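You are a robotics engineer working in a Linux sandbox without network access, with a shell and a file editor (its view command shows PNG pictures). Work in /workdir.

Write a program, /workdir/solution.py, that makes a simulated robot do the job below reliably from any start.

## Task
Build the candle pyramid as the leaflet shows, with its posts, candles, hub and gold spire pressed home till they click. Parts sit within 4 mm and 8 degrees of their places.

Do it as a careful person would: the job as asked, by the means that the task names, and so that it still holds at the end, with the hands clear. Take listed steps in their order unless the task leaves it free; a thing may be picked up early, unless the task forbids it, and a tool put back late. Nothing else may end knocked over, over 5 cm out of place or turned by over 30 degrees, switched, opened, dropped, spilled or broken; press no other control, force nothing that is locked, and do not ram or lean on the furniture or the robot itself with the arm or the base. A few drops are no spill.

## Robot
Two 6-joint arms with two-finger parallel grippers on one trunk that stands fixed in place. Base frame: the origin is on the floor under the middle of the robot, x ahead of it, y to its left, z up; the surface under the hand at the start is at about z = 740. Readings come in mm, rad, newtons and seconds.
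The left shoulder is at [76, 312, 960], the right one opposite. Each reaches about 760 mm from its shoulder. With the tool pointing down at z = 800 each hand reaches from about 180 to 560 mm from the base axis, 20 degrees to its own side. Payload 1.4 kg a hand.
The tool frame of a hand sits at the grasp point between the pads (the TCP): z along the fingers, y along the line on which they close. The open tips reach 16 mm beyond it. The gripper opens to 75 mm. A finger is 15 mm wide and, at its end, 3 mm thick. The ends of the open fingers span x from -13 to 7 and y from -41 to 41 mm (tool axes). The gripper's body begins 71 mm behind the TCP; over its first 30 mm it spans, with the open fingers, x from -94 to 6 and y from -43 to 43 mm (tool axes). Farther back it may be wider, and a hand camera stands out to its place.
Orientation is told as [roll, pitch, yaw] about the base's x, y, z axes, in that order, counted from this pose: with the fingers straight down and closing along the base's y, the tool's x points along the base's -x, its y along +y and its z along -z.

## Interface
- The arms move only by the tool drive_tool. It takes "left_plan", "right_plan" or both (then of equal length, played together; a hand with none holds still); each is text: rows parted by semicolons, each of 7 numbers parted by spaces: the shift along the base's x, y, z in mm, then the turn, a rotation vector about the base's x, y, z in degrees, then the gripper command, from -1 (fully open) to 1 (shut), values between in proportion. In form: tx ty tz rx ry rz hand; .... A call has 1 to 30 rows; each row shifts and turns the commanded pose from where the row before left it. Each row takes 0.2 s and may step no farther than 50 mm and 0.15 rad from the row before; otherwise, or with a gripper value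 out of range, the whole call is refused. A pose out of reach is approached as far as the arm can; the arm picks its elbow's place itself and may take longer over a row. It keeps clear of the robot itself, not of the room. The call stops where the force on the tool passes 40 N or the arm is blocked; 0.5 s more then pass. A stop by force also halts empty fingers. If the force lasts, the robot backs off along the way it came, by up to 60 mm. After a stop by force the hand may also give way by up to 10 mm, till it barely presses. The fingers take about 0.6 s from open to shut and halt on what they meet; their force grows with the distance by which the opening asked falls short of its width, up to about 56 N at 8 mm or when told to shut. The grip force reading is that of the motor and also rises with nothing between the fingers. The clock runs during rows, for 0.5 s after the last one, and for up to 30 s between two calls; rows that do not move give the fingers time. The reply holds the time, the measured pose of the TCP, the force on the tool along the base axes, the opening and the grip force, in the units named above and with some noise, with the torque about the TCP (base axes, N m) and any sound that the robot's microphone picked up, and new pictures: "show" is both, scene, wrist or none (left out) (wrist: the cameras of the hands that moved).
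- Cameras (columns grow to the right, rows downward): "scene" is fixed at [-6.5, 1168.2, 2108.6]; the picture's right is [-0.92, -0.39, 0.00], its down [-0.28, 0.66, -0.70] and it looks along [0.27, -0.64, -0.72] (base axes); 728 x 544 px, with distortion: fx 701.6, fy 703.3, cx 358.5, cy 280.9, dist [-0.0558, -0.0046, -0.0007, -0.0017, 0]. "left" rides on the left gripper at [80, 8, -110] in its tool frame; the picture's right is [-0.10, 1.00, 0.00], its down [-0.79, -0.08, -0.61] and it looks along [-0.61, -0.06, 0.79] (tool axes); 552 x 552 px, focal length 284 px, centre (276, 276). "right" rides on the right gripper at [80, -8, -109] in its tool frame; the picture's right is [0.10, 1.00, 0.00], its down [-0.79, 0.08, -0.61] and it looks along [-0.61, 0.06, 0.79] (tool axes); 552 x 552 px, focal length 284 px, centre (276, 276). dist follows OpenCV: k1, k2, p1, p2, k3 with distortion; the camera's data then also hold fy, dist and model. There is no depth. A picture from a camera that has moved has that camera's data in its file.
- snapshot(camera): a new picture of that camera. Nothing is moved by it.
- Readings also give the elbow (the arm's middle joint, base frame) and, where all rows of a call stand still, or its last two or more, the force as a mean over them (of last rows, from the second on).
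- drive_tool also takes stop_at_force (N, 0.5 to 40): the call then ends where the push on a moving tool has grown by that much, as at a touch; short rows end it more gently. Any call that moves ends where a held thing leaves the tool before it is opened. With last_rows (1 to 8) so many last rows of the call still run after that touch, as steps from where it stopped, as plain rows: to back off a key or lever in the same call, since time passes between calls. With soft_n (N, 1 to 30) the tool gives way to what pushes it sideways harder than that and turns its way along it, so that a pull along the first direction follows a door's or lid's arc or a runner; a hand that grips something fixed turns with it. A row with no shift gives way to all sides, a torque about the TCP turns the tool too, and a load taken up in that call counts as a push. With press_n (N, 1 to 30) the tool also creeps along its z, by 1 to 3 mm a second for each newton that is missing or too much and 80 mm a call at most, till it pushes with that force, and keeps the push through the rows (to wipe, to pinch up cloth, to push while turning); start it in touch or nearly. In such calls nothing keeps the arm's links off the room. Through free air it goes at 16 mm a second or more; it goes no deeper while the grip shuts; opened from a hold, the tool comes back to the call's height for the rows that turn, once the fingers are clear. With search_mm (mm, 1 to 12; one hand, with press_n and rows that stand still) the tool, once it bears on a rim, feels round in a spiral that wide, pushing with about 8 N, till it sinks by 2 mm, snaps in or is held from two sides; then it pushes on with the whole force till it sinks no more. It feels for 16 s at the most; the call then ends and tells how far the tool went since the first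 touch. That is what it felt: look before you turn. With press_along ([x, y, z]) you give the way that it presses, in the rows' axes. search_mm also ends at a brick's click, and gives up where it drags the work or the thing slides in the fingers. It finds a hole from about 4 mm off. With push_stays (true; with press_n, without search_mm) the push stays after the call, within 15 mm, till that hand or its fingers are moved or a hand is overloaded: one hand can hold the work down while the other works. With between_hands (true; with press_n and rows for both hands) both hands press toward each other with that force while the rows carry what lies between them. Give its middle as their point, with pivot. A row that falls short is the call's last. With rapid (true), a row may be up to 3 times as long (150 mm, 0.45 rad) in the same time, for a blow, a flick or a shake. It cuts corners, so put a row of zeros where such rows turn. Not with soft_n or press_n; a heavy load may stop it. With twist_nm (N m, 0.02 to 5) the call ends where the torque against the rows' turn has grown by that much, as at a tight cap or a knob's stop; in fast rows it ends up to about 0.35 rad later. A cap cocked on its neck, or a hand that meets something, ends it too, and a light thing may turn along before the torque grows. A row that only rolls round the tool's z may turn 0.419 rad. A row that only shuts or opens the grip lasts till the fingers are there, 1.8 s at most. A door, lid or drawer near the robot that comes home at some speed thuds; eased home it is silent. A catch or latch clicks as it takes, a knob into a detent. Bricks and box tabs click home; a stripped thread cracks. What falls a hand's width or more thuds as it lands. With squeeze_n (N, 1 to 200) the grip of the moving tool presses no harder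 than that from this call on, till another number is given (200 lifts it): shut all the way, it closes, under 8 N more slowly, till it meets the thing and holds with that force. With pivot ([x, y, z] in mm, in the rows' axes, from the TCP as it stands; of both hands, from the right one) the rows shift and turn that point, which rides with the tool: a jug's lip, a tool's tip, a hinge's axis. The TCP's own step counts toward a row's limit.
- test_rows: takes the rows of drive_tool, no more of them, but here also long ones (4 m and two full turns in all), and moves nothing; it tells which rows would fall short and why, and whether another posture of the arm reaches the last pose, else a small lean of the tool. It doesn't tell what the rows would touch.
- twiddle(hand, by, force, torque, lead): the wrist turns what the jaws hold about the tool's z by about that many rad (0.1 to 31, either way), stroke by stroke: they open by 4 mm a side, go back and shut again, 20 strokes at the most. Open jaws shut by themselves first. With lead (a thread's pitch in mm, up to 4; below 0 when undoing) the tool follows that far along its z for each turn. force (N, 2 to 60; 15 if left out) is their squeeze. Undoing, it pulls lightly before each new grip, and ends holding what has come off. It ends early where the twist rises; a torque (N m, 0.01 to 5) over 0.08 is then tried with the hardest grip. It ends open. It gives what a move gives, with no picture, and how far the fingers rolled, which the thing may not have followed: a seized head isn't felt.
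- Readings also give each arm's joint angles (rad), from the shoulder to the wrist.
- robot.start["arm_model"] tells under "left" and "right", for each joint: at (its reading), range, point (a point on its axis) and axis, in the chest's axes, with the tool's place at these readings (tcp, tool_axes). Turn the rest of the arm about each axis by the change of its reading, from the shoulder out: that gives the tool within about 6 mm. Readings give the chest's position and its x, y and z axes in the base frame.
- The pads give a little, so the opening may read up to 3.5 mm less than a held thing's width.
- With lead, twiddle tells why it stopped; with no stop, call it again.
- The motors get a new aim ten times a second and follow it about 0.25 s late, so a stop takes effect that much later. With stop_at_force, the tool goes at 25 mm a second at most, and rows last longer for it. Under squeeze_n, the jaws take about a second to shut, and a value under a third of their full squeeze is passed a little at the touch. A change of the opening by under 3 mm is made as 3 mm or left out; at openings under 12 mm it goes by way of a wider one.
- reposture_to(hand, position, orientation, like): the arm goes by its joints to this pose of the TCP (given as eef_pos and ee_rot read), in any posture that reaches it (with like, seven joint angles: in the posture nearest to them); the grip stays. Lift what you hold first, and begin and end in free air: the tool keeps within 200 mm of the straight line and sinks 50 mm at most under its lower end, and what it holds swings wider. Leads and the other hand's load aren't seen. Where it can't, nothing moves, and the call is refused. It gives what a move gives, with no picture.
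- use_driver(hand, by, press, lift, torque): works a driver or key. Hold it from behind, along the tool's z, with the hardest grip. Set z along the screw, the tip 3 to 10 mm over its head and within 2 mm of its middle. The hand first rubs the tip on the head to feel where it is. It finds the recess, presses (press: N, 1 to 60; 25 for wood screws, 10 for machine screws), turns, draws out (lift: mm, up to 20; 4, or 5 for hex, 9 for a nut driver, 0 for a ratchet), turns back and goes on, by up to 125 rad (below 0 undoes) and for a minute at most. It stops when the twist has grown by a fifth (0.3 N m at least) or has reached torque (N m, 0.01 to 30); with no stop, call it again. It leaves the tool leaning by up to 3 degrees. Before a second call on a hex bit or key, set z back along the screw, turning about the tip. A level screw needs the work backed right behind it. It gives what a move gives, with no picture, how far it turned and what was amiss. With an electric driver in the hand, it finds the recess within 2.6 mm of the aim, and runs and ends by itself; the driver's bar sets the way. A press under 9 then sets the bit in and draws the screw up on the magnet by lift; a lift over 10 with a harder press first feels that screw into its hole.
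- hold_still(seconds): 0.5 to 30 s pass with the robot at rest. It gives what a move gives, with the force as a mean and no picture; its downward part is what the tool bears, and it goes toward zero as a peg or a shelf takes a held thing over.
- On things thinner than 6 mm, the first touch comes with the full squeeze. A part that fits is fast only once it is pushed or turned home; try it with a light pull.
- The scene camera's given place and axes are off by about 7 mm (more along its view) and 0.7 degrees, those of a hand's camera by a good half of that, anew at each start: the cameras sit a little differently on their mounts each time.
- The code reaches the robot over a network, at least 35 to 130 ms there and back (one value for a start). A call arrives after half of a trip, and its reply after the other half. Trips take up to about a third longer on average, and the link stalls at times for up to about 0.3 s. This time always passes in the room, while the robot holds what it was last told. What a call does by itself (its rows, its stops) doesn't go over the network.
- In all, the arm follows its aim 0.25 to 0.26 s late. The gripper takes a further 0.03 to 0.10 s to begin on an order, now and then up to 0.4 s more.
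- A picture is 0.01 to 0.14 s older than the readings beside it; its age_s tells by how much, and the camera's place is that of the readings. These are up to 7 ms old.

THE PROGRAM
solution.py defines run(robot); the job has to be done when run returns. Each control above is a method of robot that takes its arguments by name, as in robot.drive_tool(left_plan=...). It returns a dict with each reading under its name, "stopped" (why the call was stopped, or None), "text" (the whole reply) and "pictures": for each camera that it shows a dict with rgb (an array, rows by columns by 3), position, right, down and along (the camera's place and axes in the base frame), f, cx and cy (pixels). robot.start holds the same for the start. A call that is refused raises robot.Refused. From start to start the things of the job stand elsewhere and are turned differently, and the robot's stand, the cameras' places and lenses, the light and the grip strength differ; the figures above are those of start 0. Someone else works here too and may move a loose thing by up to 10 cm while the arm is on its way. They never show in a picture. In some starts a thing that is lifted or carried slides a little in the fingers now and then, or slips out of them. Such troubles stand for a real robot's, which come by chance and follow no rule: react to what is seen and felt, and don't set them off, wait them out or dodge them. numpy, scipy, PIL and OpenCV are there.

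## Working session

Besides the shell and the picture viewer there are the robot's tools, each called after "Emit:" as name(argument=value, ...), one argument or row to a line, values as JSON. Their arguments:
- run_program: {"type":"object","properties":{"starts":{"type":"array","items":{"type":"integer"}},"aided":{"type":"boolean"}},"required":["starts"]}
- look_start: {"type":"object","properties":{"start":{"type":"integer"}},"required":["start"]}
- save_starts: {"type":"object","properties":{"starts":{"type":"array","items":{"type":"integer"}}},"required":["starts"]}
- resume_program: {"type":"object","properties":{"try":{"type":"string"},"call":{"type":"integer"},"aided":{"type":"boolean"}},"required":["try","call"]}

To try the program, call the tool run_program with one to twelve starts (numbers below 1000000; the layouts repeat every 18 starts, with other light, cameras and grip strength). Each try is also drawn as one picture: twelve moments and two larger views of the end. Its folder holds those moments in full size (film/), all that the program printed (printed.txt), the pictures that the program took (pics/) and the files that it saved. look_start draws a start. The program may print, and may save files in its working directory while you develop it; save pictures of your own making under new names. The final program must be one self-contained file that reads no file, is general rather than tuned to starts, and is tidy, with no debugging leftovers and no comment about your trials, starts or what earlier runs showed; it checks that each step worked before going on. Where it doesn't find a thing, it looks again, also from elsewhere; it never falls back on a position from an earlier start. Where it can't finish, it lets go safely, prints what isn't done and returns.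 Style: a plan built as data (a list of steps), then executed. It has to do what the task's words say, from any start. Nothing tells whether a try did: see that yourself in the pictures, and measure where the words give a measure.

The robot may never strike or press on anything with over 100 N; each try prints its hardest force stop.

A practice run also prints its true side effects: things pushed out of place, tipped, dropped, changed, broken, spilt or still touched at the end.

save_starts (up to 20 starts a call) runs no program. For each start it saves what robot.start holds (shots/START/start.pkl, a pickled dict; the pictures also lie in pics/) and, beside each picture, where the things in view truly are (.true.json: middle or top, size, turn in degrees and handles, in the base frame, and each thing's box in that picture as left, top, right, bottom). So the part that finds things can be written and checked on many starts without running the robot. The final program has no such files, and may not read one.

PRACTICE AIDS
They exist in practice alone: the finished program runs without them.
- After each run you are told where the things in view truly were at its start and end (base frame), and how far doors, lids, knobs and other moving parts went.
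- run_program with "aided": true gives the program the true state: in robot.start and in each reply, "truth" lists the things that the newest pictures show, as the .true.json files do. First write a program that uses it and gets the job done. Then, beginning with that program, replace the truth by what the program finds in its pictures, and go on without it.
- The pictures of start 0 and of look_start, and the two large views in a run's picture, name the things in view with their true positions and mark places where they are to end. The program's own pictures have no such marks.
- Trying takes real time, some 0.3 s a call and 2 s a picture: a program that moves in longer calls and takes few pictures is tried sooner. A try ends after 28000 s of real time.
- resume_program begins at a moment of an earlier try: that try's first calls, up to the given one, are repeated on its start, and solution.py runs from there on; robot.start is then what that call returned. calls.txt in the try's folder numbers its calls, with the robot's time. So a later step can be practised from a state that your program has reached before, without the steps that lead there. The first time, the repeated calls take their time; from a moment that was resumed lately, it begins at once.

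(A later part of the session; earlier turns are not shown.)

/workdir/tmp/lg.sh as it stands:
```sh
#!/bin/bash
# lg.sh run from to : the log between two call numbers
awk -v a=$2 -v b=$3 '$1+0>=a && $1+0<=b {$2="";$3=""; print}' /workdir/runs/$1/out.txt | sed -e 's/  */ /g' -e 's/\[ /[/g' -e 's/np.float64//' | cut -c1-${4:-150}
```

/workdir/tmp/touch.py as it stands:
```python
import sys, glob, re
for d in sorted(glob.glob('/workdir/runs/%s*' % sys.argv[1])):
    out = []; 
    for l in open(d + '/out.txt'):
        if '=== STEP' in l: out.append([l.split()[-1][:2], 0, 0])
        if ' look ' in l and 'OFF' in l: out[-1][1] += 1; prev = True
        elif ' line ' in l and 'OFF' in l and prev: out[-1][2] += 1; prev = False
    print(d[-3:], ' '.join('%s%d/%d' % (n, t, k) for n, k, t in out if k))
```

```bash
cd /workdir; n=$(grep -m1 "STEP 13" runs/033_start408/out.txt | awk '{print $1}'); tmp/lg.sh 033_start408 $n 425 190 | head -120
```

```text
329 CHECKPOINT before step 13 call 329 real 1385 s
329 === STEP 13 fit the crown plate
329 fit fit the crown plate
329 misfit 242.42 aside -145.54 high 0.1 deg, clicks 6 popped 0
329 relay <508.3 -62.7 885.5 p0 h14>
329 pick right crown plate <23.0 0.0 18.8 p21 h0>
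329 reach right crown plate <23.0 0.0 18.8 p21 h0> 42.50
330 travel left <285.0 330.0 1000.0 p14 h0> [0.15 -1.69 -0.06] q3 1.97
331 travel right <562.4 -301.5 803.7 p21 h4> [1.79 0.78 4.65] q3 1.25
332 look right crown 0.84/157 base 0.78/53
333 line <561.6 -301.5 772.7 p21 h4> err [0.4 0.21 2.7 ] F [0.2 -0.2 0.8]
334 look right crown 0.84/157 base 0.79/45
335 line <561.4 -301.7 758.7 p21 h4> err [0.73 -0.31 1.72] F [1.2 -0.3 0.9]
336 grip 0.00 gap 37.5 F [-0.4 0.17 1.54]
337 line <562.3 -301.8 808.9 p22 h4> err [1.03 -0.97 0.48] F [2.8 0.1 -1.4]
338 look right crown 0.80/163 base 0.79/54 hand [29.73 -0.11 10.35]
338 set_down right <290.0 100.0 740.0 p0 h-35>
339 travel right <292.2 123.4 784.9 p22 h84> [2.07 -1.39 3.11] q3 1.46
340 look right crown 0.81/161 hand [29.74 -0.11 10.51]
342 line <292.5 123.2 759.1 p22 h84> err [0.09 0.29 4.28] F [0.3 -1.5 3.4]
342 let_go right None
343 relax F [-1.5 -1.6 -0.2]
344 grip 45.00 gap 45.3 F [-0.04 -0.42 -0.56]
345 line <293.5 123.3 809.2 p22 h84> err [-0.25 -1.13 -2.46] F [-0.1 0.3 -1.7]
346 look right crown 0.78/158
346 pick right crown plate <18.6 0.0 18.2 p37 h0>
346 reach right crown plate <18.6 0.0 18.2 p37 h0> 48.50
347 travel right <293.7 117.7 803.2 p37 h83> [0.13 0.64 -0.83] q3 1.79
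348 look right crown 0.80/161
349 line <293.8 117.9 772.2 p37 h84> err [0.34 0.2 1.45] F [-0.9 -0.8 0.4]
350 look right crown 0.78/163
351 line <293.8 117.8 758.2 p37 h84> err [0.55 1.2 0.55] F [-0.1 0.2 0.2]
352 grip 0.00 gap 38.7 F [0.3 0.24 1.01]
353 line <293.3 118.6 806.8 p37 h84> err [-0.57 -0.1 -0.95] F [0.6 0.8 -1.7]
354 look right crown 0.77/165 hand [25.98 -0.13 2.13]
354 seating
355 travel right <525.0 -58.7 953.8 p37 h14> [-3.15 0.88 1.07] q3 1.20
355 stand_by
356 travel left <393.2 21.3 1007.1 p52 h-39> [2.75 -0.17 -0.5 ] q3 1.96
357 WATCH right crown 0.65/94 base 0.82/44 OFF [-1.57 2.62 53.49] tilt 0.3 hand [25.16 -0.09 1.34]
358 look right crown 0.71/161 base 0.84/76 OFF [-2.59 4.26 53.98] tilt 0.4 hand [25.85 0.06 2.47]
359 enter 26.90 13.20 11
361 WATCH right crown 0.76/100 base 0.83/42 OFF [-0.12 1.08 31.75] tilt 0.2 hand [25.8 0.01 2.41]
362 look right crown 0.69/161 base 0.83/86 OFF [0.26 -1. 31.06] tilt 0.3 hand [25.79 0.13 2.72]
364 WATCH right crown 0.71/97 base 0.83/42 OFF [0.46 0.85 32.62] tilt 0.2 hand [25.6 0.2 2.79]
365 look right crown 0.72/160 base 0.83/86 OFF [0.29 1.36 32.77] tilt 0.1 hand [25.82 0.14 2.73]
367 WATCH right crown 0.74/100 base 0.83/43 OFF [0.71 0.73 31.71] tilt 0.2 hand [25.94 0.1 2.74]
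368 look right crown 0.71/163 base 0.83/89 OFF [0.49 0.46 31.58] tilt 0.2 hand [25.89 0.07 2.78]
369 line <526.0 -58.8 926.3 p37 h14> err [3.21 2.12 3.94] F [0.5 -0.2 1.5] OFF [4.62 0.85 26.54] tilt 1.1
371 WATCH right crown 0.73/102 base 0.83/45 OFF [-0.35 0.59 31.8 ] tilt 2.4 hand [25.49 0.07 1.58]
372 look right crown 0.71/160 base 0.83/84 OFF [-0.29 0.38 31.78] tilt 2.3 hand [25.78 0.08 1.82]
373 line <525.8 -59.1 925.5 p37 h14> err [0.06 0.14 0.57] F [0.1 -0.7 -0.3] OFF [-0.19 0.47 23.49] tilt 2.4
373 sink 13.20
374 line <525.8 -59.0 920.5 p37 h14> err [0.47 0.35 1.68] F [0.4 0. 0.2] OFF [0.43 0.55 19.63] tilt 2.3
375 line <525.8 -58.9 916.7 p37 h14> err [0.61 0.53 0.51] F [-0.4 0.2 0.2] OFF [0.6 0.73 14.64] tilt 2.3
375 enter 11.20 3 6
377 WATCH right crown 0.77/102 base 0.83/43 OFF [-1.25 0.69 14.46] tilt 0.1 hand [25.76 0.08 1.78]
378 look right crown 0.69/145 base 0.83/86 OFF [-1.41 0.81 14.46] tilt 0.1 hand [25.93 0.11 1.87]
380 WATCH right crown 0.74/97 base 0.83/43 OFF [0.78 -0. 15.73] tilt 0.2 hand [25.95 0.08 1.82]
381 look right crown 0.70/145 base 0.83/88 OFF [0.72 -0.32 15.6 ] tilt 0.1 hand [25.99 0.06 1.88]
382 line <526.8 -59.1 910.7 p39 h14> err [2.3 1.49 4.06] F [-0.7 0.7 3.7] OFF [3.63 -0.09 11.07] tilt 0.5
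384 WATCH right crown 0.76/101 base 0.83/41 OFF [-0.49 -0.19 14.71] tilt 0.8 hand [25.86 0.04 1.49]
385 look right crown 0.70/139 base 0.83/87 OFF [-0.6 -0.1 14.74] tilt 0.8 hand [26. -0.01 1.59]
386 line <525.5 -59.4 910.4 p39 h13> err [1.18 0.64 3.13] F [-0.7 -0.1 2.5] OFF [0.81 -0.11 10.25] tilt 0.5
388 WATCH right crown 0.75/99 base 0.82/42 OFF [0.32 0.93 10.9 ] tilt 0.7 hand [26.1 0.02 2. ]
389 look right crown 0.72/134 base 0.82/85 OFF [0.08 1.5 11.08] tilt 0.7 hand [26.16 -0.12 1.87]
391 WATCH right crown 0.77/97 base 0.82/42 OFF [-0.76 0.41 15.16] tilt 0.1 hand [26.04 -0.13 1.69]
392 look right crown 0.68/140 base 0.83/85 OFF [-0.73 -0. 15.05] tilt 0.1 hand [26.2 -0.05 1.84]
393 line <525.4 -59.5 910.8 p39 h13> err [1.13 0.62 2.14] F [0.1 -0.1 0.4] OFF [0.6 0.05 9.32] tilt 0.1
393 sink 3
394 line <526.5 -58.9 907.4 p39 h13> err [-0.3 0.22 3.66] F [-0.5 -1.3 2. ] OFF [0.42 0.35 7.48] tilt 0.1
395 line <526.4 -58.6 906.6 p39 h13> err [-0.15 -0.28 4.18] F [-0.8 -0.2 2.1] OFF [0.33 0.17 7.18] tilt 0.1
396 line <526.5 -58.8 906.6 p39 h13> err [-0.44 0.28 3.78] F [-1.5 0. 1.9] OFF [0.34 0.62 6.78] tilt 0.1
398 WATCH right crown 0.75/103 base 0.82/41 OFF [1.99 -0.14 12.98] tilt 2.5 hand [26.52 -0.06 2.86]
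399 look right crown 0.71/151 base 0.83/88 OFF [1.82 0.13 13. ] tilt 2.6 hand [26.57 -0.18 2.81]
401 WATCH right crown 0.71/90 base 0.77/44 OFF [2.83 0.45 27.04] tilt 9.6 hand [25.34 -0.15 -2. ]
402 look right crown 0.63/139 base 0.82/89 OFF [3.08 -0.09 26.81] tilt 9.6 hand [26.04 -0.07 -1.36]
403 !! stopped in row 2 (right hand): the held thing left the tool; the commanded pose is now the measured one
403 TROUBLE the right arm stopped short
403 recover None
404 relax F [-0.9 -0.4 -0.8] OFF [3.88 -0.83 24.5 ] tilt 9.1
405 grip 30 gap 30.0 F [0.13 -0.38 0.02]
406 line <532.0 -57.5 975.3 p38 h13> err [0.52 0.03 -2.78] F [-2.5 -0.4 -1.8]
407 travel left <285.0 330.0 1000.0 p14 h0> [-2.37 0.13 -2.47] q3 1.98
408 travel right <419.7 -98.6 1046.0 p21 h27> [-1.59 1.15 1.14] q3 0.99
409 look right base 0.59/181 turnta 0.45/108
409 confirm crown plate base 17 False
409 confirm crown plate None 3 False
409 search
410 travel right <408.6 -65.9 941.2 p10 h15> [1.69 -1.51 2.72] q3 1.12
411 look right base 0.71/185 turnta 0.29/75
411 confirm crown plate base 17 False
411 confirm crown plate None 5 False
412 travel right <488.4 -66.0 924.1 p21 h9> [0.86 2.24 0.07] q3 1.02
413 look right base 0.67/111 turnta 0.39/142 fir 0.00/41
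413 confirm crown plate base 17 False
413 confirm crown plate None 5 False
414 travel right <399.8 -133.6 924.1 p21 h52> [0.51 -1.96 -0.04] q3 1.73
415 look right base 0.76/133 turnta 0.37/59 fir 0.08/31
415 confirm crown plate base 17 False
415 confirm crown plate None 5 False
416 travel right <285.0 -330.0 1000.0 p14 h0> [0.31 0.25 0.27] q3 1.93
417 travel left <405.8 71.8 949.0 p10 h-15> [-4.28 -0.53 -1.03] q3 1.26
418 look left base 0.75/149 fir 0.12/33
418 confirm crown plate base 17 False
418 confirm crown plate None 0 False
419 travel left <496.9 69.7 937.8 p18 h-9> [1.5 -3.6 0.89] q3 0.89
420 look left base 0.67/158 fir 0.20/40
420 confirm crown plate base 17 False
420 confirm crown plate None 5 True <580.2 -132.6 740.0 p0 h-29> ((0.5552312486835576), 22)
420 fit fit the crown plate
420 misfit 100.18 aside -145.53 high 0.2 deg, clicks 6 popped 0
420 relay <507.3 -63.9 885.5 p0 h14>
420 TROUBLE no hand can bring the crown plate to its seat
420 recover None
421 relax F [-1.1 -0.8 0.2]
422 line <455.1 88.1 970.3 p18 h-9> err [0.45 0.72 -0.31] F [2.1 -0.7 0.7]
422 search
422 fit fit the crown plate
422 misfit 100.18 aside -145.53 high 0.2 deg, clicks 6 popped 0
```

```bash
cd /workdir; grep -h -B7 -A3 TROUBLE runs/033_start405/out.txt | awk '{$2="";$3="";print}' | cut -c1-220; echo; echo ======; grep -h -B14 -A2 TROUBLE runs/033_start406/out.txt | awk '{$2="";$3="";print}' | cut -c1-200
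```

```text
144   look left fir 0.81/47 turnta 0.77/126 base 0.76/217 OFF [-1.59 4.04 30.63] tilt 0.5 hand [16.51 0.25 30. ]
144   enter 7 -1.00 11
146   look left fir 0.83/48 turnta 0.72/89 base 0.73/230 OFF [-3.27 0.49 8.11] tilt 0.3 hand [16.39 0.17 30.19]
148   look left fir 0.82/49 turnta 0.74/90 base 0.74/224 OFF [-1.61 0.65 7.91] tilt 0.1 hand [16.24 0.14 30.45]
149   line <436.7 1.0 804.8 p44 h-43> err [-0.14 -1.13 3.74] F [-2.3 2.1 5.7] OFF [-0.95 -0.34 5.26] tilt 0.0
150   coax F [-1.5 1.6 5.9] OFF [0.07 0.32 6.32] tilt 0.3
151   !! stopped in row 3 (left hand): the held thing left the tool; the commanded pose is now the measured one
151   TROUBLE the left arm stopped short
151   recover None
152   relax F [-0.2 0.1 0.4] OFF [-2.63 0.24 10.02] tilt 0.5
153   grip 30 gap 29.9 F [ 0.45 -0.72 -0.31]
--  
169   travel right <443.4 -43.5 861.6 p47 h47> [-0.62 3.16 -0.51] q3 2.00
170   look right fir 0.80/65 base 0.70/177
171   line <443.5 -42.8 819.8 p47 h47> err [ 0.38 0.09 -1.1 ] F [-0.7 0.6 0.3]
172   look right fir 0.78/63 base 0.70/215
173   line <443.5 -42.9 805.7 p47 h47> err [ 0.64 -0.04 -2.84] F [-0.2 -0.3 0.5]
176   grip 0.00 gap 19.0 F [-1.78 -2.06 4.38]
177   !! stopped in row 4 (right hand): the held thing left the tool; the commanded pose is now the measured one
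177   TROUBLE the right arm stopped short
177   recover None
178   relax F [ 1.6 0.2 -0.4] OFF [-1.99 -1.75 28.42] tilt 20.7
179   grip 30 gap 29.9 F [-0.18 0. 0.07]
--  
459   look right hub 0.84/128 base 0.79/54
461   line <491.9 -420.8 761.8 p36 h34> err [-0.67 -0.28 -0.23] F [0. 0.1 1.2]
462   grip 0.00 gap 57.1 F [-0.86 -0.38 2.67]
463   line <491.4 -421.0 794.8 p37 h34> err [-2.51 0.98 -2.67] F [ 0.1 -0.5 -1.6]
464   look right hub 0.77/121 base 0.80/58 hand [ 7.99 0.11 20.16]
464   seating
465   !! stopped in row 7 (right hand): the held thing left the tool; the commanded pose is now the measured one
465   TROUBLE the right arm stopped short
465   recover None
466   relax F [ 0.9 0.3 -0.8] OFF [ -56.15 -213.97 -47. ] tilt 2.1
467   grip 30 gap 29.9 F [ 0.23 0.08 -0.17]

======
238   seating
239   travel left <558.6 -61.6 859.1 p61 h-83> [0.57 2.8 1.16] q3 1.08
240   look left post 0.69/81 base 0.80/59 OFF [-1.63 3.4 33.93] tilt 0.2 hand [53.19 0.17 42.11]
240   enter 9 -1.00 11
242   look left post 0.70/79 base 0.79/54 OFF [-1.07 1.51 11.27] tilt 0.2 hand [53.14 0.16 42.14]
244   look left post 0.68/76 base 0.78/57 OFF [-0.48 1.11 12.05] tilt 0.2 hand [53.12 0.14 42.14]
246   look left post 0.69/78 base 0.78/55 OFF [-0.23 0.39 12.69] tilt 0.2 hand [53.09 0.12 42.23]
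247   line <558.6 -61.0 829.7 p61 h-83> err [-0.32 -0.92 -0.44] F [-0.8 0.4 1.2] OFF [-0.08 -0.63 3.05] tilt 0.2
247   sink -1.00
248   line <558.2 -61.9 825.2 p61 h-83> err [ 0.56 -0.21 1.77] F [-1.1 0.5 1.7] OFF [ 0.6 -0.4 0.78] tilt 0.2
248   bottom_out
249   push 7 F [ 0.9 -0.5 9.2] gap 13.4 OFF [-0.37 -0.39 -2.54] tilt 0.5
250   push 12 F [-0.1 2.1 14.1] gap 13.4 OFF [-2.91 -0.92 -5.76] tilt 1.4
251   !! heard: snap / stopped in row 2 (left hand): the arm was blocked; the commanded pose is now the measured one
251   TROUBLE the left arm stopped short
251   push 16 F [-0.1 0.4 -0.4] gap 13.4 OFF [ 1.06 -0.42 -0.49] tilt 0.8
251   let_go left base
--  
254   line <559.7 -62.0 931.4 p62 h-83> err [-2.06 1.84 -8.63] F [-0.2 0.6 -0.2]
255   look left post 0.76/82 base 0.73/49
255   misfit 0.55 aside -0.76 high 1.0 deg, clicks 2 popped 0
256   CHECKPOINT before step 9 call 256 real 1031 s
256   === STEP 9 fit the post
256   fit fit the post
256   misfit 359.62 aside -2.59 high 0.2 deg, clicks 2 popped 0
256   pick left post <-7.3 -1.3 71.0 p44 h10>
256   reach left post <-7.3 -1.3 71.0 p44 h10> 29.00
257   travel left <481.3 370.4 929.3 p43 h13> [-2.59 -2.63 -0.93] q3 2.04
258   look left post 0.86/107
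259   line <481.3 370.4 842.3 p43 h13> err [-3.26 -0.24 -5.41] F [ 0.4 -0.3 0.4]
260   look left post 0.61/100
264   line <481.0 370.3 828.3 p43 h13> err [-4.7 0.41 -3.35] F [0.1 0.5 1. ]
267   TROUBLE the fingers do not get round the post
267   recover post
268   relax F [-0.6 -0.5 1. ]
--  
336   look left candle 0.74/56 hand [28.57 -0.39 37.2 ]
336   seating
337   travel left <560.1 15.0 842.5 p49 h-68> [-2.31 -0.04 0.85] q3 1.32
338   look left candle 0.75/51 base 0.79/98 OFF [-2.15 -1.27 35.97] tilt 0.3 hand [28.55 -0.32 37.29]
338   enter 11 -1.00 11
340   look left candle 0.70/54 base 0.75/100 OFF [-2.19 0.4 12.45] tilt 0.1 hand [28.47 -0.34 37.39]
341   line <558.5 16.2 813.1 p49 h-69> err [ 1.07 -1.14 3.56] F [1.5 0.4 0.4] OFF [-0.33 0.02 9.11] tilt 0.5
342   coax F [-1.6 0.7 -0.4] OFF [-1.12 1.19 3.71] tilt 0.4
342   sink -1.00
343   line <559.5 16.4 806.6 p49 h-68> err [0.99 0.26 2.19] F [1. 0.5 0.4] OFF [-0.31 1.93 1.2 ] tilt 0.5
343   bottom_out
344   push 7 F [ 0.8 -0.9 7.1] gap 12.9 OFF [-2.02 3.07 -2.29] tilt 0.1
345   push 12 F [-0.2 -0.1 14.5] gap 12.9 OFF [-3.72 1.65 -5.03] tilt 0.5
346   !! heard: snap / stopped in row 2 (left hand): the arm was blocked; the commanded pose is now the measured one
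346   TROUBLE the left arm stopped short
346   push 16 F [ 1.2 0.7 -1.3] gap 12.9 OFF [-0.33 1.21 -0.51] tilt 0.5
346   let_go left base
--  
377   look left candle 0.79/52 base 0.77/173
377   misfit 0.40 aside -0.39 high 1.4 deg, clicks 6 popped 0
378   CHECKPOINT before step 13 call 378 real 1480 s
378   === STEP 13 fit the crown plate
378   fit fit the crown plate
378   misfit 278.90 aside -145.59 high 0.2 deg, clicks 6 popped 0
378   pick right crown plate <34.6 0.0 17.5 p44 h0>
378   reach right crown plate <34.6 0.0 17.5 p44 h0> 42.50
379   travel left <285.0 330.0 1000.0 p14 h0> [-0.34 -0.07 1.49] q3 1.94
380   travel right <605.5 -322.5 802.4 p43 h-4> [4.07 2.37 1.19] q3 1.60
381   look right crown 0.80/135
382   line <605.8 -322.0 771.4 p43 h-3> err [ 3.73 -0.88 -0.61] F [-0.4 0.4 1.2]
383   look right crown 0.67/146
387   line <605.6 -322.4 757.4 p43 h-3> err [3.69 0.83 0.54] F [0.2 0.1 0.8]
390   TROUBLE the fingers do not get round the crown plate
390   recover crown plate
391   relax F [-0.5 0.3 -0.3]
--  
452   push 12 F [-1. 0. 13.3] gap 56.0 OFF [-1.47 0.5 -3.54] tilt 0.9
453   push 16 F [-1.1 0.5 17.3] gap 56.0 OFF [-2.48 0.52 -5.56] tilt 1.2
454   push 20 F [-1.2 -0.8 18.4] gap 56.0 OFF [-1.81 0.51 -6.3 ] tilt 1.0
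455   push 25 F [-1.2 -0.8 18.8] gap 56.0 OFF [-1.81 0.51 -6.3 ] tilt 1.0
456   push 30 F [-1.2 -0.4 18.3] gap 56.0 OFF [-1.4 0.33 -6.42] tilt 0.9
456   let_go right turntable
457   relax F [-1. -1.6 0.3] OFF [ 1.41 -0.51 0.74] tilt 0.2
458   grip 63.50 gap 63.0 F [-0.47 -0.27 0.35]
459   line <494.7 -52.4 980.5 p37 h25> err [-0.03 0.74 -0.49] F [-0.5 -0.4 -0.7]
460   best_spin 0
460   WATCH right hub 0.54/78 base 0.81/55
461   best_spin 0
461   look right hub 0.77/149 base 0.87/50
461   misfit 0.31 aside 1.37 high 0.2 deg, clicks 6 popped 0
461   TROUBLE the hub is not home
461   recover hub
462   relax F [1.5 0.4 0.2]
```

```bash
cd /workdir; tmp/lg.sh 033_start406 251 282 150 | grep -E "line|travel|look|grip|TROUB|push|relax"; echo; tmp/lg.sh 033_start406 378 404 150| grep -E "line|travel|look|grip|TROUB|push|relax"; echo;  tmp/lg.sh 033_start406 461 490 150| grep -E "line|travel|look|grip|TROUB|push|relax|press|!!|misfit"
```

```text
251 TROUBLE the left arm stopped short
251 push 16 F [-0.1 0.4 -0.4] gap 13.4 OFF [1.06 -0.42 -0.49] tilt 0.8
252 relax F [0. 1.2 0. ] OFF [1.31 -0.25 -0.14] tilt 0.8
253 grip 20.90 gap 20.4 F [1.45 -0.26 0.17]
254 line <559.7 -62.0 931.4 p62 h-83> err [-2.06 1.84 -8.63] F [-0.2 0.6 -0.2]
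255 look left post 0.76/82 base 0.73/49
257 travel left <481.3 370.4 929.3 p43 h13> [-2.59 -2.63 -0.93] q3 2.04
258 look left post 0.86/107
259 line <481.3 370.4 842.3 p43 h13> err [-3.26 -0.24 -5.41] F [0.4 -0.3 0.4]
260 look left post 0.61/100
264 line <481.0 370.3 828.3 p43 h13> err [-4.7 0.41 -3.35] F [0.1 0.5 1. ]
267 TROUBLE the fingers do not get round the post
268 relax F [-0.6 -0.5 1. ]
269 line <477.0 371.2 875.0 p43 h13> err [-3.76 -0.17 -4.56] F [0.5 -0.2 -0.8]
270 travel left <406.8 348.9 954.0 p17 h9> [-4.53 0.9 -3.76] q3 1.73
271 look left base 0.83/19
272 travel left <480.7 373.8 929.3 p43 h-16> [-2.96 -1.72 -0.86] q3 1.97
273 look left post 0.81/105 base 0.77/62
274 line <480.7 374.0 842.3 p43 h-16> err [-1.65 1.08 -1.26] F [0.2 -0.6 0.4]
275 look left post 0.66/112 base 0.78/39
276 line <480.4 374.1 828.3 p43 h-16> err [-2.28 0.75 -2.44] F [0. -0.1 0.9]
280 grip 0.00 gap 13.4 F [-0.14 0.08 0.65]
281 line <478.3 374.6 856.8 p43 h-16> err [-2.18 -1.01 -3.62] F [0.3 0.6 -0.6]
282 look left post 0.79/68 base 0.77/51 hand [40.47 -0.67 55.78]

379 travel left <285.0 330.0 1000.0 p14 h0> [-0.34 -0.07 1.49] q3 1.94
380 travel right <605.5 -322.5 802.4 p43 h-4> [4.07 2.37 1.19] q3 1.60
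381 look right crown 0.80/135
382 line <605.8 -322.0 771.4 p43 h-3> err [3.73 -0.88 -0.61] F [-0.4 0.4 1.2]
383 look right crown 0.67/146
387 line <605.6 -322.4 757.4 p43 h-3> err [3.69 0.83 0.54] F [0.2 0.1 0.8]
390 TROUBLE the fingers do not get round the crown plate
391 relax F [-0.5 0.3 -0.3]
392 line <608.6 -319.3 810.4 p44 h-3> err [2.45 0.12 -0.5 ] F [0.3 0.2 -0.9]
393 travel right <494.5 -305.0 933.8 p17 h-2> [2.72 1.44 -1.67] q3 1.27
394 look right base 0.86/71
395 travel right <605.7 -322.8 802.4 p43 h-3> [2.41 6.37 1.75] q3 1.60
396 look right crown 0.80/148
397 line <605.7 -323.0 771.4 p43 h-3> err [1.39 2. 1.3 ] F [0.3 0.4 0.2]
398 look right crown 0.69/158
400 line <605.6 -323.1 757.4 p43 h-3> err [0.95 -0.46 0.93] F [-0.7 -0.4 0.8]
401 grip 0.00 gap 33.3 F [-0.6 -0.09 0.72]
402 line <606.5 -323.5 807.0 p44 h-3> err [1.26 -0.25 -2.97] F [1. -0.2 -1.2]
403 look right crown 0.59/141 hand [38.46 -0.14 -11.49]
404 travel right <531.4 -61.4 954.9 p43 h-17> [0.89 0.19 -6.84] q3 1.14

461 look right hub 0.77/149 base 0.87/50
461 misfit 0.31 aside 1.37 high 0.2 deg, clicks 6 popped 0
461 TROUBLE the hub is not home
462 relax F [1.5 0.4 0.2]
463 line <494.9 -51.7 1030.0 p37 h25> err [0.3 0.09 2.45] F [-2. -1.8 -0.8]
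464 travel left <285.0 330.0 1000.0 p14 h0> [-1.53 -1.51 -1.09] q3 1.95
465 travel right <414.1 -84.4 1048.0 p21 h29> [-0.69 0.96 0.89] q3 0.96
466 look right base 0.70/173
466 misfit 0.25 aside 1.34 high 0.3 deg, clicks 6 popped 0
466 misfit 0.25 aside 1.34 high 0.3 deg, clicks 6 popped 0
466 press_down hub turntable <0.0 0.0 149.7 p0 h29>
467 travel right <495.4 -54.5 980.6 p36 h54> [-0.78 1.06 2.5 ] q3 1.18
468 look right hub 0.77/160 base 0.87/47
469 line <495.3 -54.7 949.4 p36 h54> err [1.13 0.27 -2.92] F [1.4 0.6 1.3]
470 look right hub 0.73/141 base 0.84/71
471 line <495.3 -54.7 935.5 p36 h54> err [-1.36 -1.17 -3.65] F [2.3 1.1 0.5]
473 grip 0.00 gap 56.3 F [-0.93 -0.45 1.13]
474 push 7 F [-1. 0.7 9.5] gap 56.3 OFF [-0.48 -1.15 -0.82] tilt 0.6
475 push 12 F [0. 0.2 14.6] gap 56.3 OFF [-0.87 -1.45 -2.89] tilt 0.7
476 push 16 F [-0.6 0.3 18.2] gap 56.3 OFF [-2.01 -0.78 -5.41] tilt 0.8
477 !! heard: snap
477 push 20 F [-1.1 0.4 20.4] gap 56.3 OFF [-3.02 -0.12 -6.85] tilt 1.0
478 relax F [-0.9 -0.1 -0.8] OFF [-0.22 0.14 0.23] tilt 0.1
479 grip 63.80 gap 64.1 F [-1.24 -0.24 -0.62]
480 line <494.6 -54.9 979.5 p37 h54> err [-0.14 -0.15 -0.22] F [-3.1 -0.7 -0.4]
481 look right hub 0.78/157 base 0.87/51
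481 misfit 0.76 aside 0.66 high 0.6 deg, clicks 7 popped 0
482 misfit 463.29 aside -171.92 high 2.0 deg, clicks 7 popped 0
483 travel right <353.0 -226.1 828.4 p47 h-10> [-0.94 0.08 -0.73] q3 2.69
484 look right vane 0.61/43 base 0.75/77
485 line <353.5 -226.3 797.5 p47 h-11> err [-0.89 -1.17 0.17] F [-0.5 0.7 1. ]
486 look right vane 0.54/43 base 0.67/80
487 line <353.5 -226.4 783.5 p47 h-11> err [-1.19 -0.24 -0.96] F [0.7 -0.6 2.1]
488 grip 0.00 gap 9.0 F [0.28 0.3 0.58]
489 line <352.5 -226.9 820.0 p47 h-11> err [0.28 -0.32 0.3 ] F [-0.3 0. -1.6]
490 look right vane 0.82/28 base 0.76/77 hand [12.96 -0.09 12.41]
```

```bash
cd /workdir; tmp/lg.sh 033_start403 264 368 140 | grep -v -E "relax|sink|bottom" | cut -c1-150 | head -120
```

```text
264 CHECKPOINT before step 10 call 264 real 1085 s
264 === STEP 10 fit the candle
264 fit fit the candle
264 misfit 360.11 aside -15.83 high 0.2 deg, clicks 3 popped 0
264 relay <518.0 -105.3 761.4 p0 h10>
264 pick left candle <-4.7 2.7 48.7 p37 h-30>
264 reach left candle <-4.7 2.7 48.7 p37 h-30> 27.60
265 travel left <510.6 299.5 859.6 p37 h3> [-2.08 3.47 4.21] q3 1.90
266 look left candle 0.82/57
267 line <510.2 299.4 808.3 p37 h3> err [-0.55 -1.89 -0.85] F [-0.4 0.5 1. ]
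268 look left candle 0.79/59
269 line <509.9 299.3 794.3 p37 h3> err [-1.05 0.69 -0.98] F [0.6 0.3 0.7]
270 grip 0.00 gap 12.8 F [0.31 0.21 0.75]
271 line <509.4 299.6 826.8 p36 h3> err [-1.82 0.69 -1.89] F [0.4 -0.1 -1.1]
272 look left candle 0.75/54 hand [23.81 0.17 40.62]
272 set_down left <330.0 100.0 740.0 p0 h33>
273 travel left <326.1 102.7 810.8 p36 h-36> [-0.98 2.43 -2.63] q3 2.50
274 look left candle 0.73/56 base 0.79/130 hand [23.61 0.16 40.67]
276 line <326.2 103.3 784.8 p35 h-36> err [1.22 -2.19 2.15] F [0. 1.5 2.9]
276 let_go left None
278 grip 20.30 gap 20.9 F [-0.34 0.4 -0.19]
279 line <327.6 100.6 854.8 p36 h-36> err [-0.44 0.49 -1.11] F [-0.5 -0.4 -1.5]
280 look left candle 0.83/71 base 0.80/148
280 pick right candle <-1.2 -3.2 49.1 p29 h70>
280 reach right candle <-1.2 -3.2 49.1 p29 h70> 27.60
281 travel left <285.0 330.0 1000.0 p14 h0> [0.92 -2.07 -1.69] q3 1.94
282 travel right <331.3 94.8 854.0 p29 h62> [1.32 -1.23 0.69] q3 1.66
283 look right candle 0.83/72 base 0.81/58
284 line <331.3 94.7 803.1 p30 h62> err [-0.08 0.07 3.49] F [-0.4 -0.2 0.2]
285 look right candle 0.84/74 base 0.81/61
286 line <331.2 94.7 789.1 p30 h62> err [-1.43 -0.93 0.92] F [-0.6 0.8 0.2]
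287 grip 0.00 gap 12.8 F [0.05 0.04 1.01]
288 line <329.5 93.0 822.2 p30 h63> err [-0.86 0.14 -0.45] F [-0.8 -0.2 -0.5]
289 look right candle 0.74/57 base 0.84/61 hand [19.71 -0.11 45.11]
289 seating
290 travel right <516.6 -108.7 845.4 p29 h60> [-1.41 2.92 1.09] q3 1.45
291 look right candle 0.69/57 base 0.77/142 OFF [1.84 1.58 36.4 ] tilt 0.7 hand [19.67 -0. 45.3 ]
291 enter 11 -1.00 11
293 look right candle 0.68/56 base 0.79/129 OFF [-2.43 -1.41 13.6 ] tilt 0.3 hand [19.86 -0.02 45.26]
295 look right candle 0.72/57 base 0.79/136 OFF [-1.42 -1.29 12.71] tilt 0.2 hand [19.93 0.12 45.41]
297 look right candle 0.73/55 base 0.78/130 OFF [-0.31 -0.85 12.91] tilt 0.2 hand [19.9 0.18 45.47]
298 line <515.9 -110.3 816.3 p30 h60> err [-0.29 0.35 5.13] F [-0.1 -0.5 6.6] OFF [-0.49 -0.42 10.63] tilt 0.2
299 coax F [-2. -0.7 1.4] OFF [-0.48 -0.42 11.13] tilt 0.2
301 look right candle 0.70/54 base 0.79/130 OFF [-0.8 0.78 13.86] tilt 0.2 hand [19.91 0.18 45.57]
302 line <514.9 -109.5 816.4 p30 h60> err [-0.28 0.5 5.02] F [0. -1.5 5.6] OFF [-0.89 1.31 10.51] tilt 0.2
303 coax F [-0.6 -1. 1.1] OFF [-0.8 1.04 11. ] tilt 0.3
305 look right candle 0.69/54 base 0.79/130 OFF [-0.2 1.55 13.54] tilt 0.1 hand [19.88 0.18 45.67]
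307 look right candle 0.74/53 base 0.80/129 OFF [-2.14 0.51 11.81] tilt 0.2 hand [19.9 0.11 45.7 ]
308 line <513.4 -111.0 816.4 p30 h60> err [0.44 0.31 4.9 ] F [-1. -0.8 5.6] OFF [-1.47 0.61 10.42] tilt 0.3
309 coax F [-0.6 -0.5 1.2] OFF [-1.33 0.65 10.91] tilt 0.3
311 look right candle 0.74/53 base 0.81/128 OFF [-2.08 -0.63 11.61] tilt 0.3 hand [19.84 0.12 45.75]
312 line <513.8 -111.7 816.5 p30 h60> err [0.07 0.41 4.78] F [-1.1 -0.4 6.1] OFF [-1.9 -0.21 10.28] tilt 0.4
313 coax F [-1.3 -0.9 0.7] OFF [-1.81 -1.18 10.58] tilt 0.3
315 look right candle 0.73/56 base 0.79/130 OFF [-0.43 0.2 13.69] tilt 0.3 hand [19.87 0.17 45.79]
316 line <514.9 -110.8 816.5 p30 h60> err [0.28 0.33 4.95] F [-0.8 -1. 3.2] OFF [-0.02 0.39 10.45] tilt 0.3
317 coax F [-0.5 -0.7 1.4] OFF [0.24 0.02 10.64] tilt 0.3
319 look right candle 0.73/54 base 0.79/124 OFF [-0.92 -0.84 13.23] tilt 0.2 hand [19.86 0.2 45.83]
321 look right candle 0.74/53 base 0.81/126 OFF [-2.59 0.37 12.74] tilt 0.1 hand [19.86 0.16 45.85]
323 look right candle 0.73/55 base 0.80/133 OFF [-2.15 -0.06 12.54] tilt 0.2 hand [19.85 0.16 45.88]
324 line <513.1 -112.1 816.5 p31 h60> err [0.06 0.39 4.72] F [-0.9 -0.7 4.9] OFF [-1.82 0.26 10.23] tilt 0.2
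325 coax F [-0.8 -0.2 3. ] OFF [-1.73 0.07 10.65] tilt 0.3
327 look right candle 0.74/54 base 0.80/131 OFF [-2.34 -1.58 12.02] tilt 0.4 hand [19.81 0.18 45.91]
328 line <513.6 -113.3 816.6 p30 h60> err [0.16 -0.6 4.28] F [-1.1 -0.7 4.5] OFF [-2.38 -2.14 9.79] tilt 0.4
329 coax F [-2. -1. 2.7] OFF [-2.42 -3.23 10.12] tilt 0.4
331 look right candle 0.73/53 base 0.79/128 OFF [0.57 0.7 13.85] tilt 0.4 hand [19.83 0.22 45.95]
333 look right candle 0.75/55 base 0.81/126 OFF [-0.5 0.61 12.35] tilt 0.2 hand [19.84 0.19 45.96]
334 line <514.1 -111.2 816.6 p31 h60> err [-0.66 0.11 4.5 ] F [-1.5 -1.2 5.4] OFF [-1.06 0.98 10. ] tilt 0.1
335 coax F [0.2 -0.7 1.6] OFF [-1.13 0.8 10.8 ] tilt 0.1
337 look right candle 0.72/55 base 0.80/128 OFF [-1.2 1.34 11.16] tilt 0.2 hand [19.86 0.14 45.97]
339 look right candle 0.68/51 base 0.80/126 OFF [0.73 2.55 12.24] tilt 0.2 hand [19.82 0.17 46.01]
340 line <514.4 -109.5 816.6 p31 h60> err [-0.17 -0.09 4.63] F [-0.6 -1.6 4.6] OFF [0.56 2.59 10.13] tilt 0.2
341 coax F [-0.2 -0.1 2.4] OFF [0.7 2.23 10.36] tilt 0.2
343 look right candle 0.70/52 base 0.80/125 OFF [0.51 2.41 12.08] tilt 0.2 hand [19.83 0.19 46.02]
345 look right candle 0.71/52 base 0.79/127 OFF [-0.64 2.21 12.45] tilt 0.5 hand [19.83 0.16 46.05]
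346 line <513.6 -110.4 816.7 p31 h60> err [-0.53 0.31 4.55] F [-0.7 -1. 5.1] OFF [-0.97 2.73 10.06] tilt 0.4
347 coax F [1.8 0.4 2.7] OFF [-0.78 3.06 10.85] tilt 0.4
349 look right candle 0.73/49 base 0.80/129 OFF [-3.09 -0.65 10.44] tilt 0.1 hand [19.7 0.15 46.03]
351 look right candle 0.74/53 base 0.81/129 OFF [-2.01 -0.91 11.88] tilt 0.3 hand [19.73 0.17 46.07]
352 line <513.2 -114.0 816.6 p31 h60> err [0.73 0.53 4.76] F [-1.2 -0.3 5.9] OFF [-1.05 -0.72 10.27] tilt 0.3
353 coax F [-2.2 -0.6 2.3] OFF [-0.84 -0.5 10.56] tilt 0.3
355 look right candle 0.76/53 base 0.80/131 OFF [-2.41 -2.26 13.53] tilt 0.1 hand [19.8 0.24 46.12]
356 line <513.1 -115.1 816.7 p31 h60> err [0.09 0.15 4.24] F [0. -1.4 5.8] OFF [-2.24 -2.08 9.75] tilt 0.2
357 coax F [-1.6 -0.1 1.8] OFF [-2.06 -2.64 9.93] tilt 0.3
359 look right candle 0.71/54 base 0.81/125 OFF [0.2 2.03 13.47] tilt 0.4 hand [19.85 0.21 46.17]
360 line <513.9 -110.5 816.8 p31 h60> err [1.29 0.55 1.22] F [0. 0. 0.4] OFF [1.97 1.97 6.76] tilt 0.1
361 line <515.2 -109.9 810.2 p32 h60> err [-0.02 0.21 0.67] F [-0.6 0.2 1.1] OFF [2.17 2.16 -0.32] tilt 0.3
362 push 7 F [0.5 -0.2 9.4] gap 12.8 OFF [0.67 0.52 -2.7 ] tilt 0.4
363 !! heard: snap
363 push 12 F [2.3 0.7 12.6] gap 12.8 OFF [-0.31 -0.99 -5.67] tilt 0.5
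363 let_go right base
365 grip 20.30 gap 20.7 F [-1.85 -0.44 -0.13]
366 line <515.6 -111.4 874.0 p32 h60> err [0.68 1.02 -2.95] F [-0.3 -0.5 -1. ]
367 look right candle 0.80/57 base 0.78/142
367 misfit 2.22 aside -1.75 high 0.5 deg, clicks 4 popped 0
368 CHECKPOINT before step 11 call 368 real 1550 s
368 === STEP 11 fit the candle
368 fit fit the candle
368 misfit 217.94 aside -16.12 high 0.1 deg, clicks 4 popped 0
368 pick left candle <-4.2 3.5 48.7 p37 h-40>
368 reach left candle <-4.2 3.5 48.7 p37 h-40> 27.60
```

```bash
cd /workdir; for s in 410 411; do grep -h -B8 -A1 TROUBLE runs/033_start$s/out.txt | awk '{$2="";$3="";print}' | cut -c1-160 | grep -v -E "stopped short|relax|push" | grep -B8 "has been moved"; done; python tmp/touch.py 033
```

```text
315   pick right crown plate <23.0 0.0 18.8 p21 h0>
315   reach right crown plate <23.0 0.0 18.8 p21 h0> 42.50
316   travel left <285.0 330.0 1000.0 p14 h0> [-0.15 -0.64 0.26] q3 1.95
317   travel right <570.6 -286.2 803.7 p21 h-2> [ 2.13 -0.5 2.56] q3 1.26
318   confirm crown plate None 1 False
318   confirm crown plate None 5 True <577.2 -261.1 740.0 p0 h0> (np.float64(0.8429114097174685), 145)
318   mend crown plate (np.float64(0.8429114097174685), 145) <577.2 -261.1 740.0 p0 h0>
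318   look right crown 0.84/145
318   TROUBLE the crown plate has been moved
--
320   misfit 238.72 aside -145.54 high 0.2 deg, clicks 6 popped 0
320   relay <461.5 -52.3 885.5 p0 h-6>
320   pick right crown plate <38.6 0.0 18.6 p29 h0>
320   reach right crown plate <38.6 0.0 18.6 p29 h0> 48.50
321   travel right <615.9 -261.0 803.6 p30 h0> [-3.47 0.45 -2.38] q3 1.19
322   confirm crown plate None 1 True <604.4 -240.4 740.0 p0 h1> (np.float64(0.8261206180523553), 153)
322   mend crown plate (np.float64(0.8261206180523553), 153) <604.4 -240.4 740.0 p0 h1>
322   look right crown 0.83/153
322   TROUBLE the crown plate has been moved
403   travel right <484.2 -473.4 807.2 p30 h-73> [-0.1 -0.61 2.22] q3 1.69
404   best_spin 0
404   confirm hub None 1 False
404   best_spin 0
404   best_spin 0
404   confirm hub None 2 True <474.9 -532.1 740.0 p0 h13> (np.float64(0.7431711832714518), 127)
404   mend hub (np.float64(0.7431711832714518), 127) <474.9 -532.1 740.0 p0 h13>
404   look right hub 0.74/127
404   TROUBLE the hub has been moved
--
406   reach right hub <-3.4 0.0 22.1 p29 h0> 71.00
407   travel right <471.6 -532.9 807.1 p29 h13> [-0.09 1.85 -0.28] q3 1.67
408   best_spin 0
408   confirm hub None 1 False
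408   best_spin 0
408   confirm hub None 1 True <471.2 -558.1 740.0 p0 h14> (np.float64(0.7997742463293578), 164)
408   mend hub (np.float64(0.7997742463293578), 164) <471.2 -558.1 740.0 p0 h14>
408   look right hub 0.80/164 base 0.86/16
408   TROUBLE the hub has been moved
400 tu1/2 to1/2 fi1/3
401 tu1/2 to1/2 fi1/2 fi1/3 po1/3 po1/3 po1/3 ca1/3 ca1/3 ca1/4 pl2/7 hu1/3 va1/3 va2/5 va1/3 va1/2 va1/2 va1/3 sp1/5
402 tu1/3 to1/3 fi1/2 fi1/2 po1/3 po1/3 po1/3 ca1/2 ca1/4 ca1/2 pl2/4 hu1/2 va1/2 va1/2 va1/2 va1/2 va1/2 va1/3 sp1/3
403 tu1/2 to1/2 fi1/4 fi1/4 po1/4 po1/3 po1/4 ca13/23 ca1/2 ca1/3 pl2/7 hu1/5 va1/4 va2/5 va2/6 va1/5 va1/3 va2/6 sp1/2
404 tu1/4 to1/3 fi1/3 fi1/4 po1/4 po1/2 po1/2 ca1/2 ca1/2 ca1/2 pl2/6 hu1/3 va1/4 va1/2 va1/3 va2/5 va1/2 va1/3 sp3/6
405 tu1/2 to1/2 fi1/3 fi6/18 po1/4 po1/2 po1/4 ca1/3 ca1/2 ca1/4 pl2/5 hu1/5 va3/7 va1/4 va2/4 va1/4 va1/4 va1/3 sp1/3
406 tu1/3 to1/4 fi1/3 fi1/3 po1/2 po1/4 po1/5 ca1/2 ca1/2 ca1/3 pl2/5 hu1/2 va1/2 va1/2 va1/3 va1/3 va1/3 va1/2 sp1/2
407 tu1/3 to1/3 fi1/4 fi1/3 po1/3 po1/2 po1/2 ca1/4 ca1/2 ca1/4 pl2/4 hu1/4 va1/5 va1/2 va1/3 va2/6 va1/3 va2/5 sp2/4
408 tu1/3 to2/5 fi1/3 fi1/2 po1/4 po1/2 po1/3 ca1/3 ca1/2 ca1/2 pl5/12
409 tu1/2 to1/3 fi1/2 fi1/2 po1/4 po1/2 po1/3 ca1/2 ca1/4 ca1/3 pl2/5 hu1/2 va1/3 va1/3 va3/9 va1/3 va1/3 va1/3 sp1/2
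410 tu1/3 to1/2 fi1/2 fi1/4 po1/3 po1/2 po1/2 ca1/2 ca1/3 ca1/2 pl2/4 hu1/3 va1/3 va1/5 va2/6 va1/4 va1/2 va1/2 sp1/3
411 tu1/2 to2/6 fi1/2 fi1/3 po2/5 po1/2 po1/4 ca1/2 ca1/4 ca1/3 pl2/7 hu1/3 va2/5 va3/9 va2/8 va1/3 va1/4 va1/3 sp4/8
```

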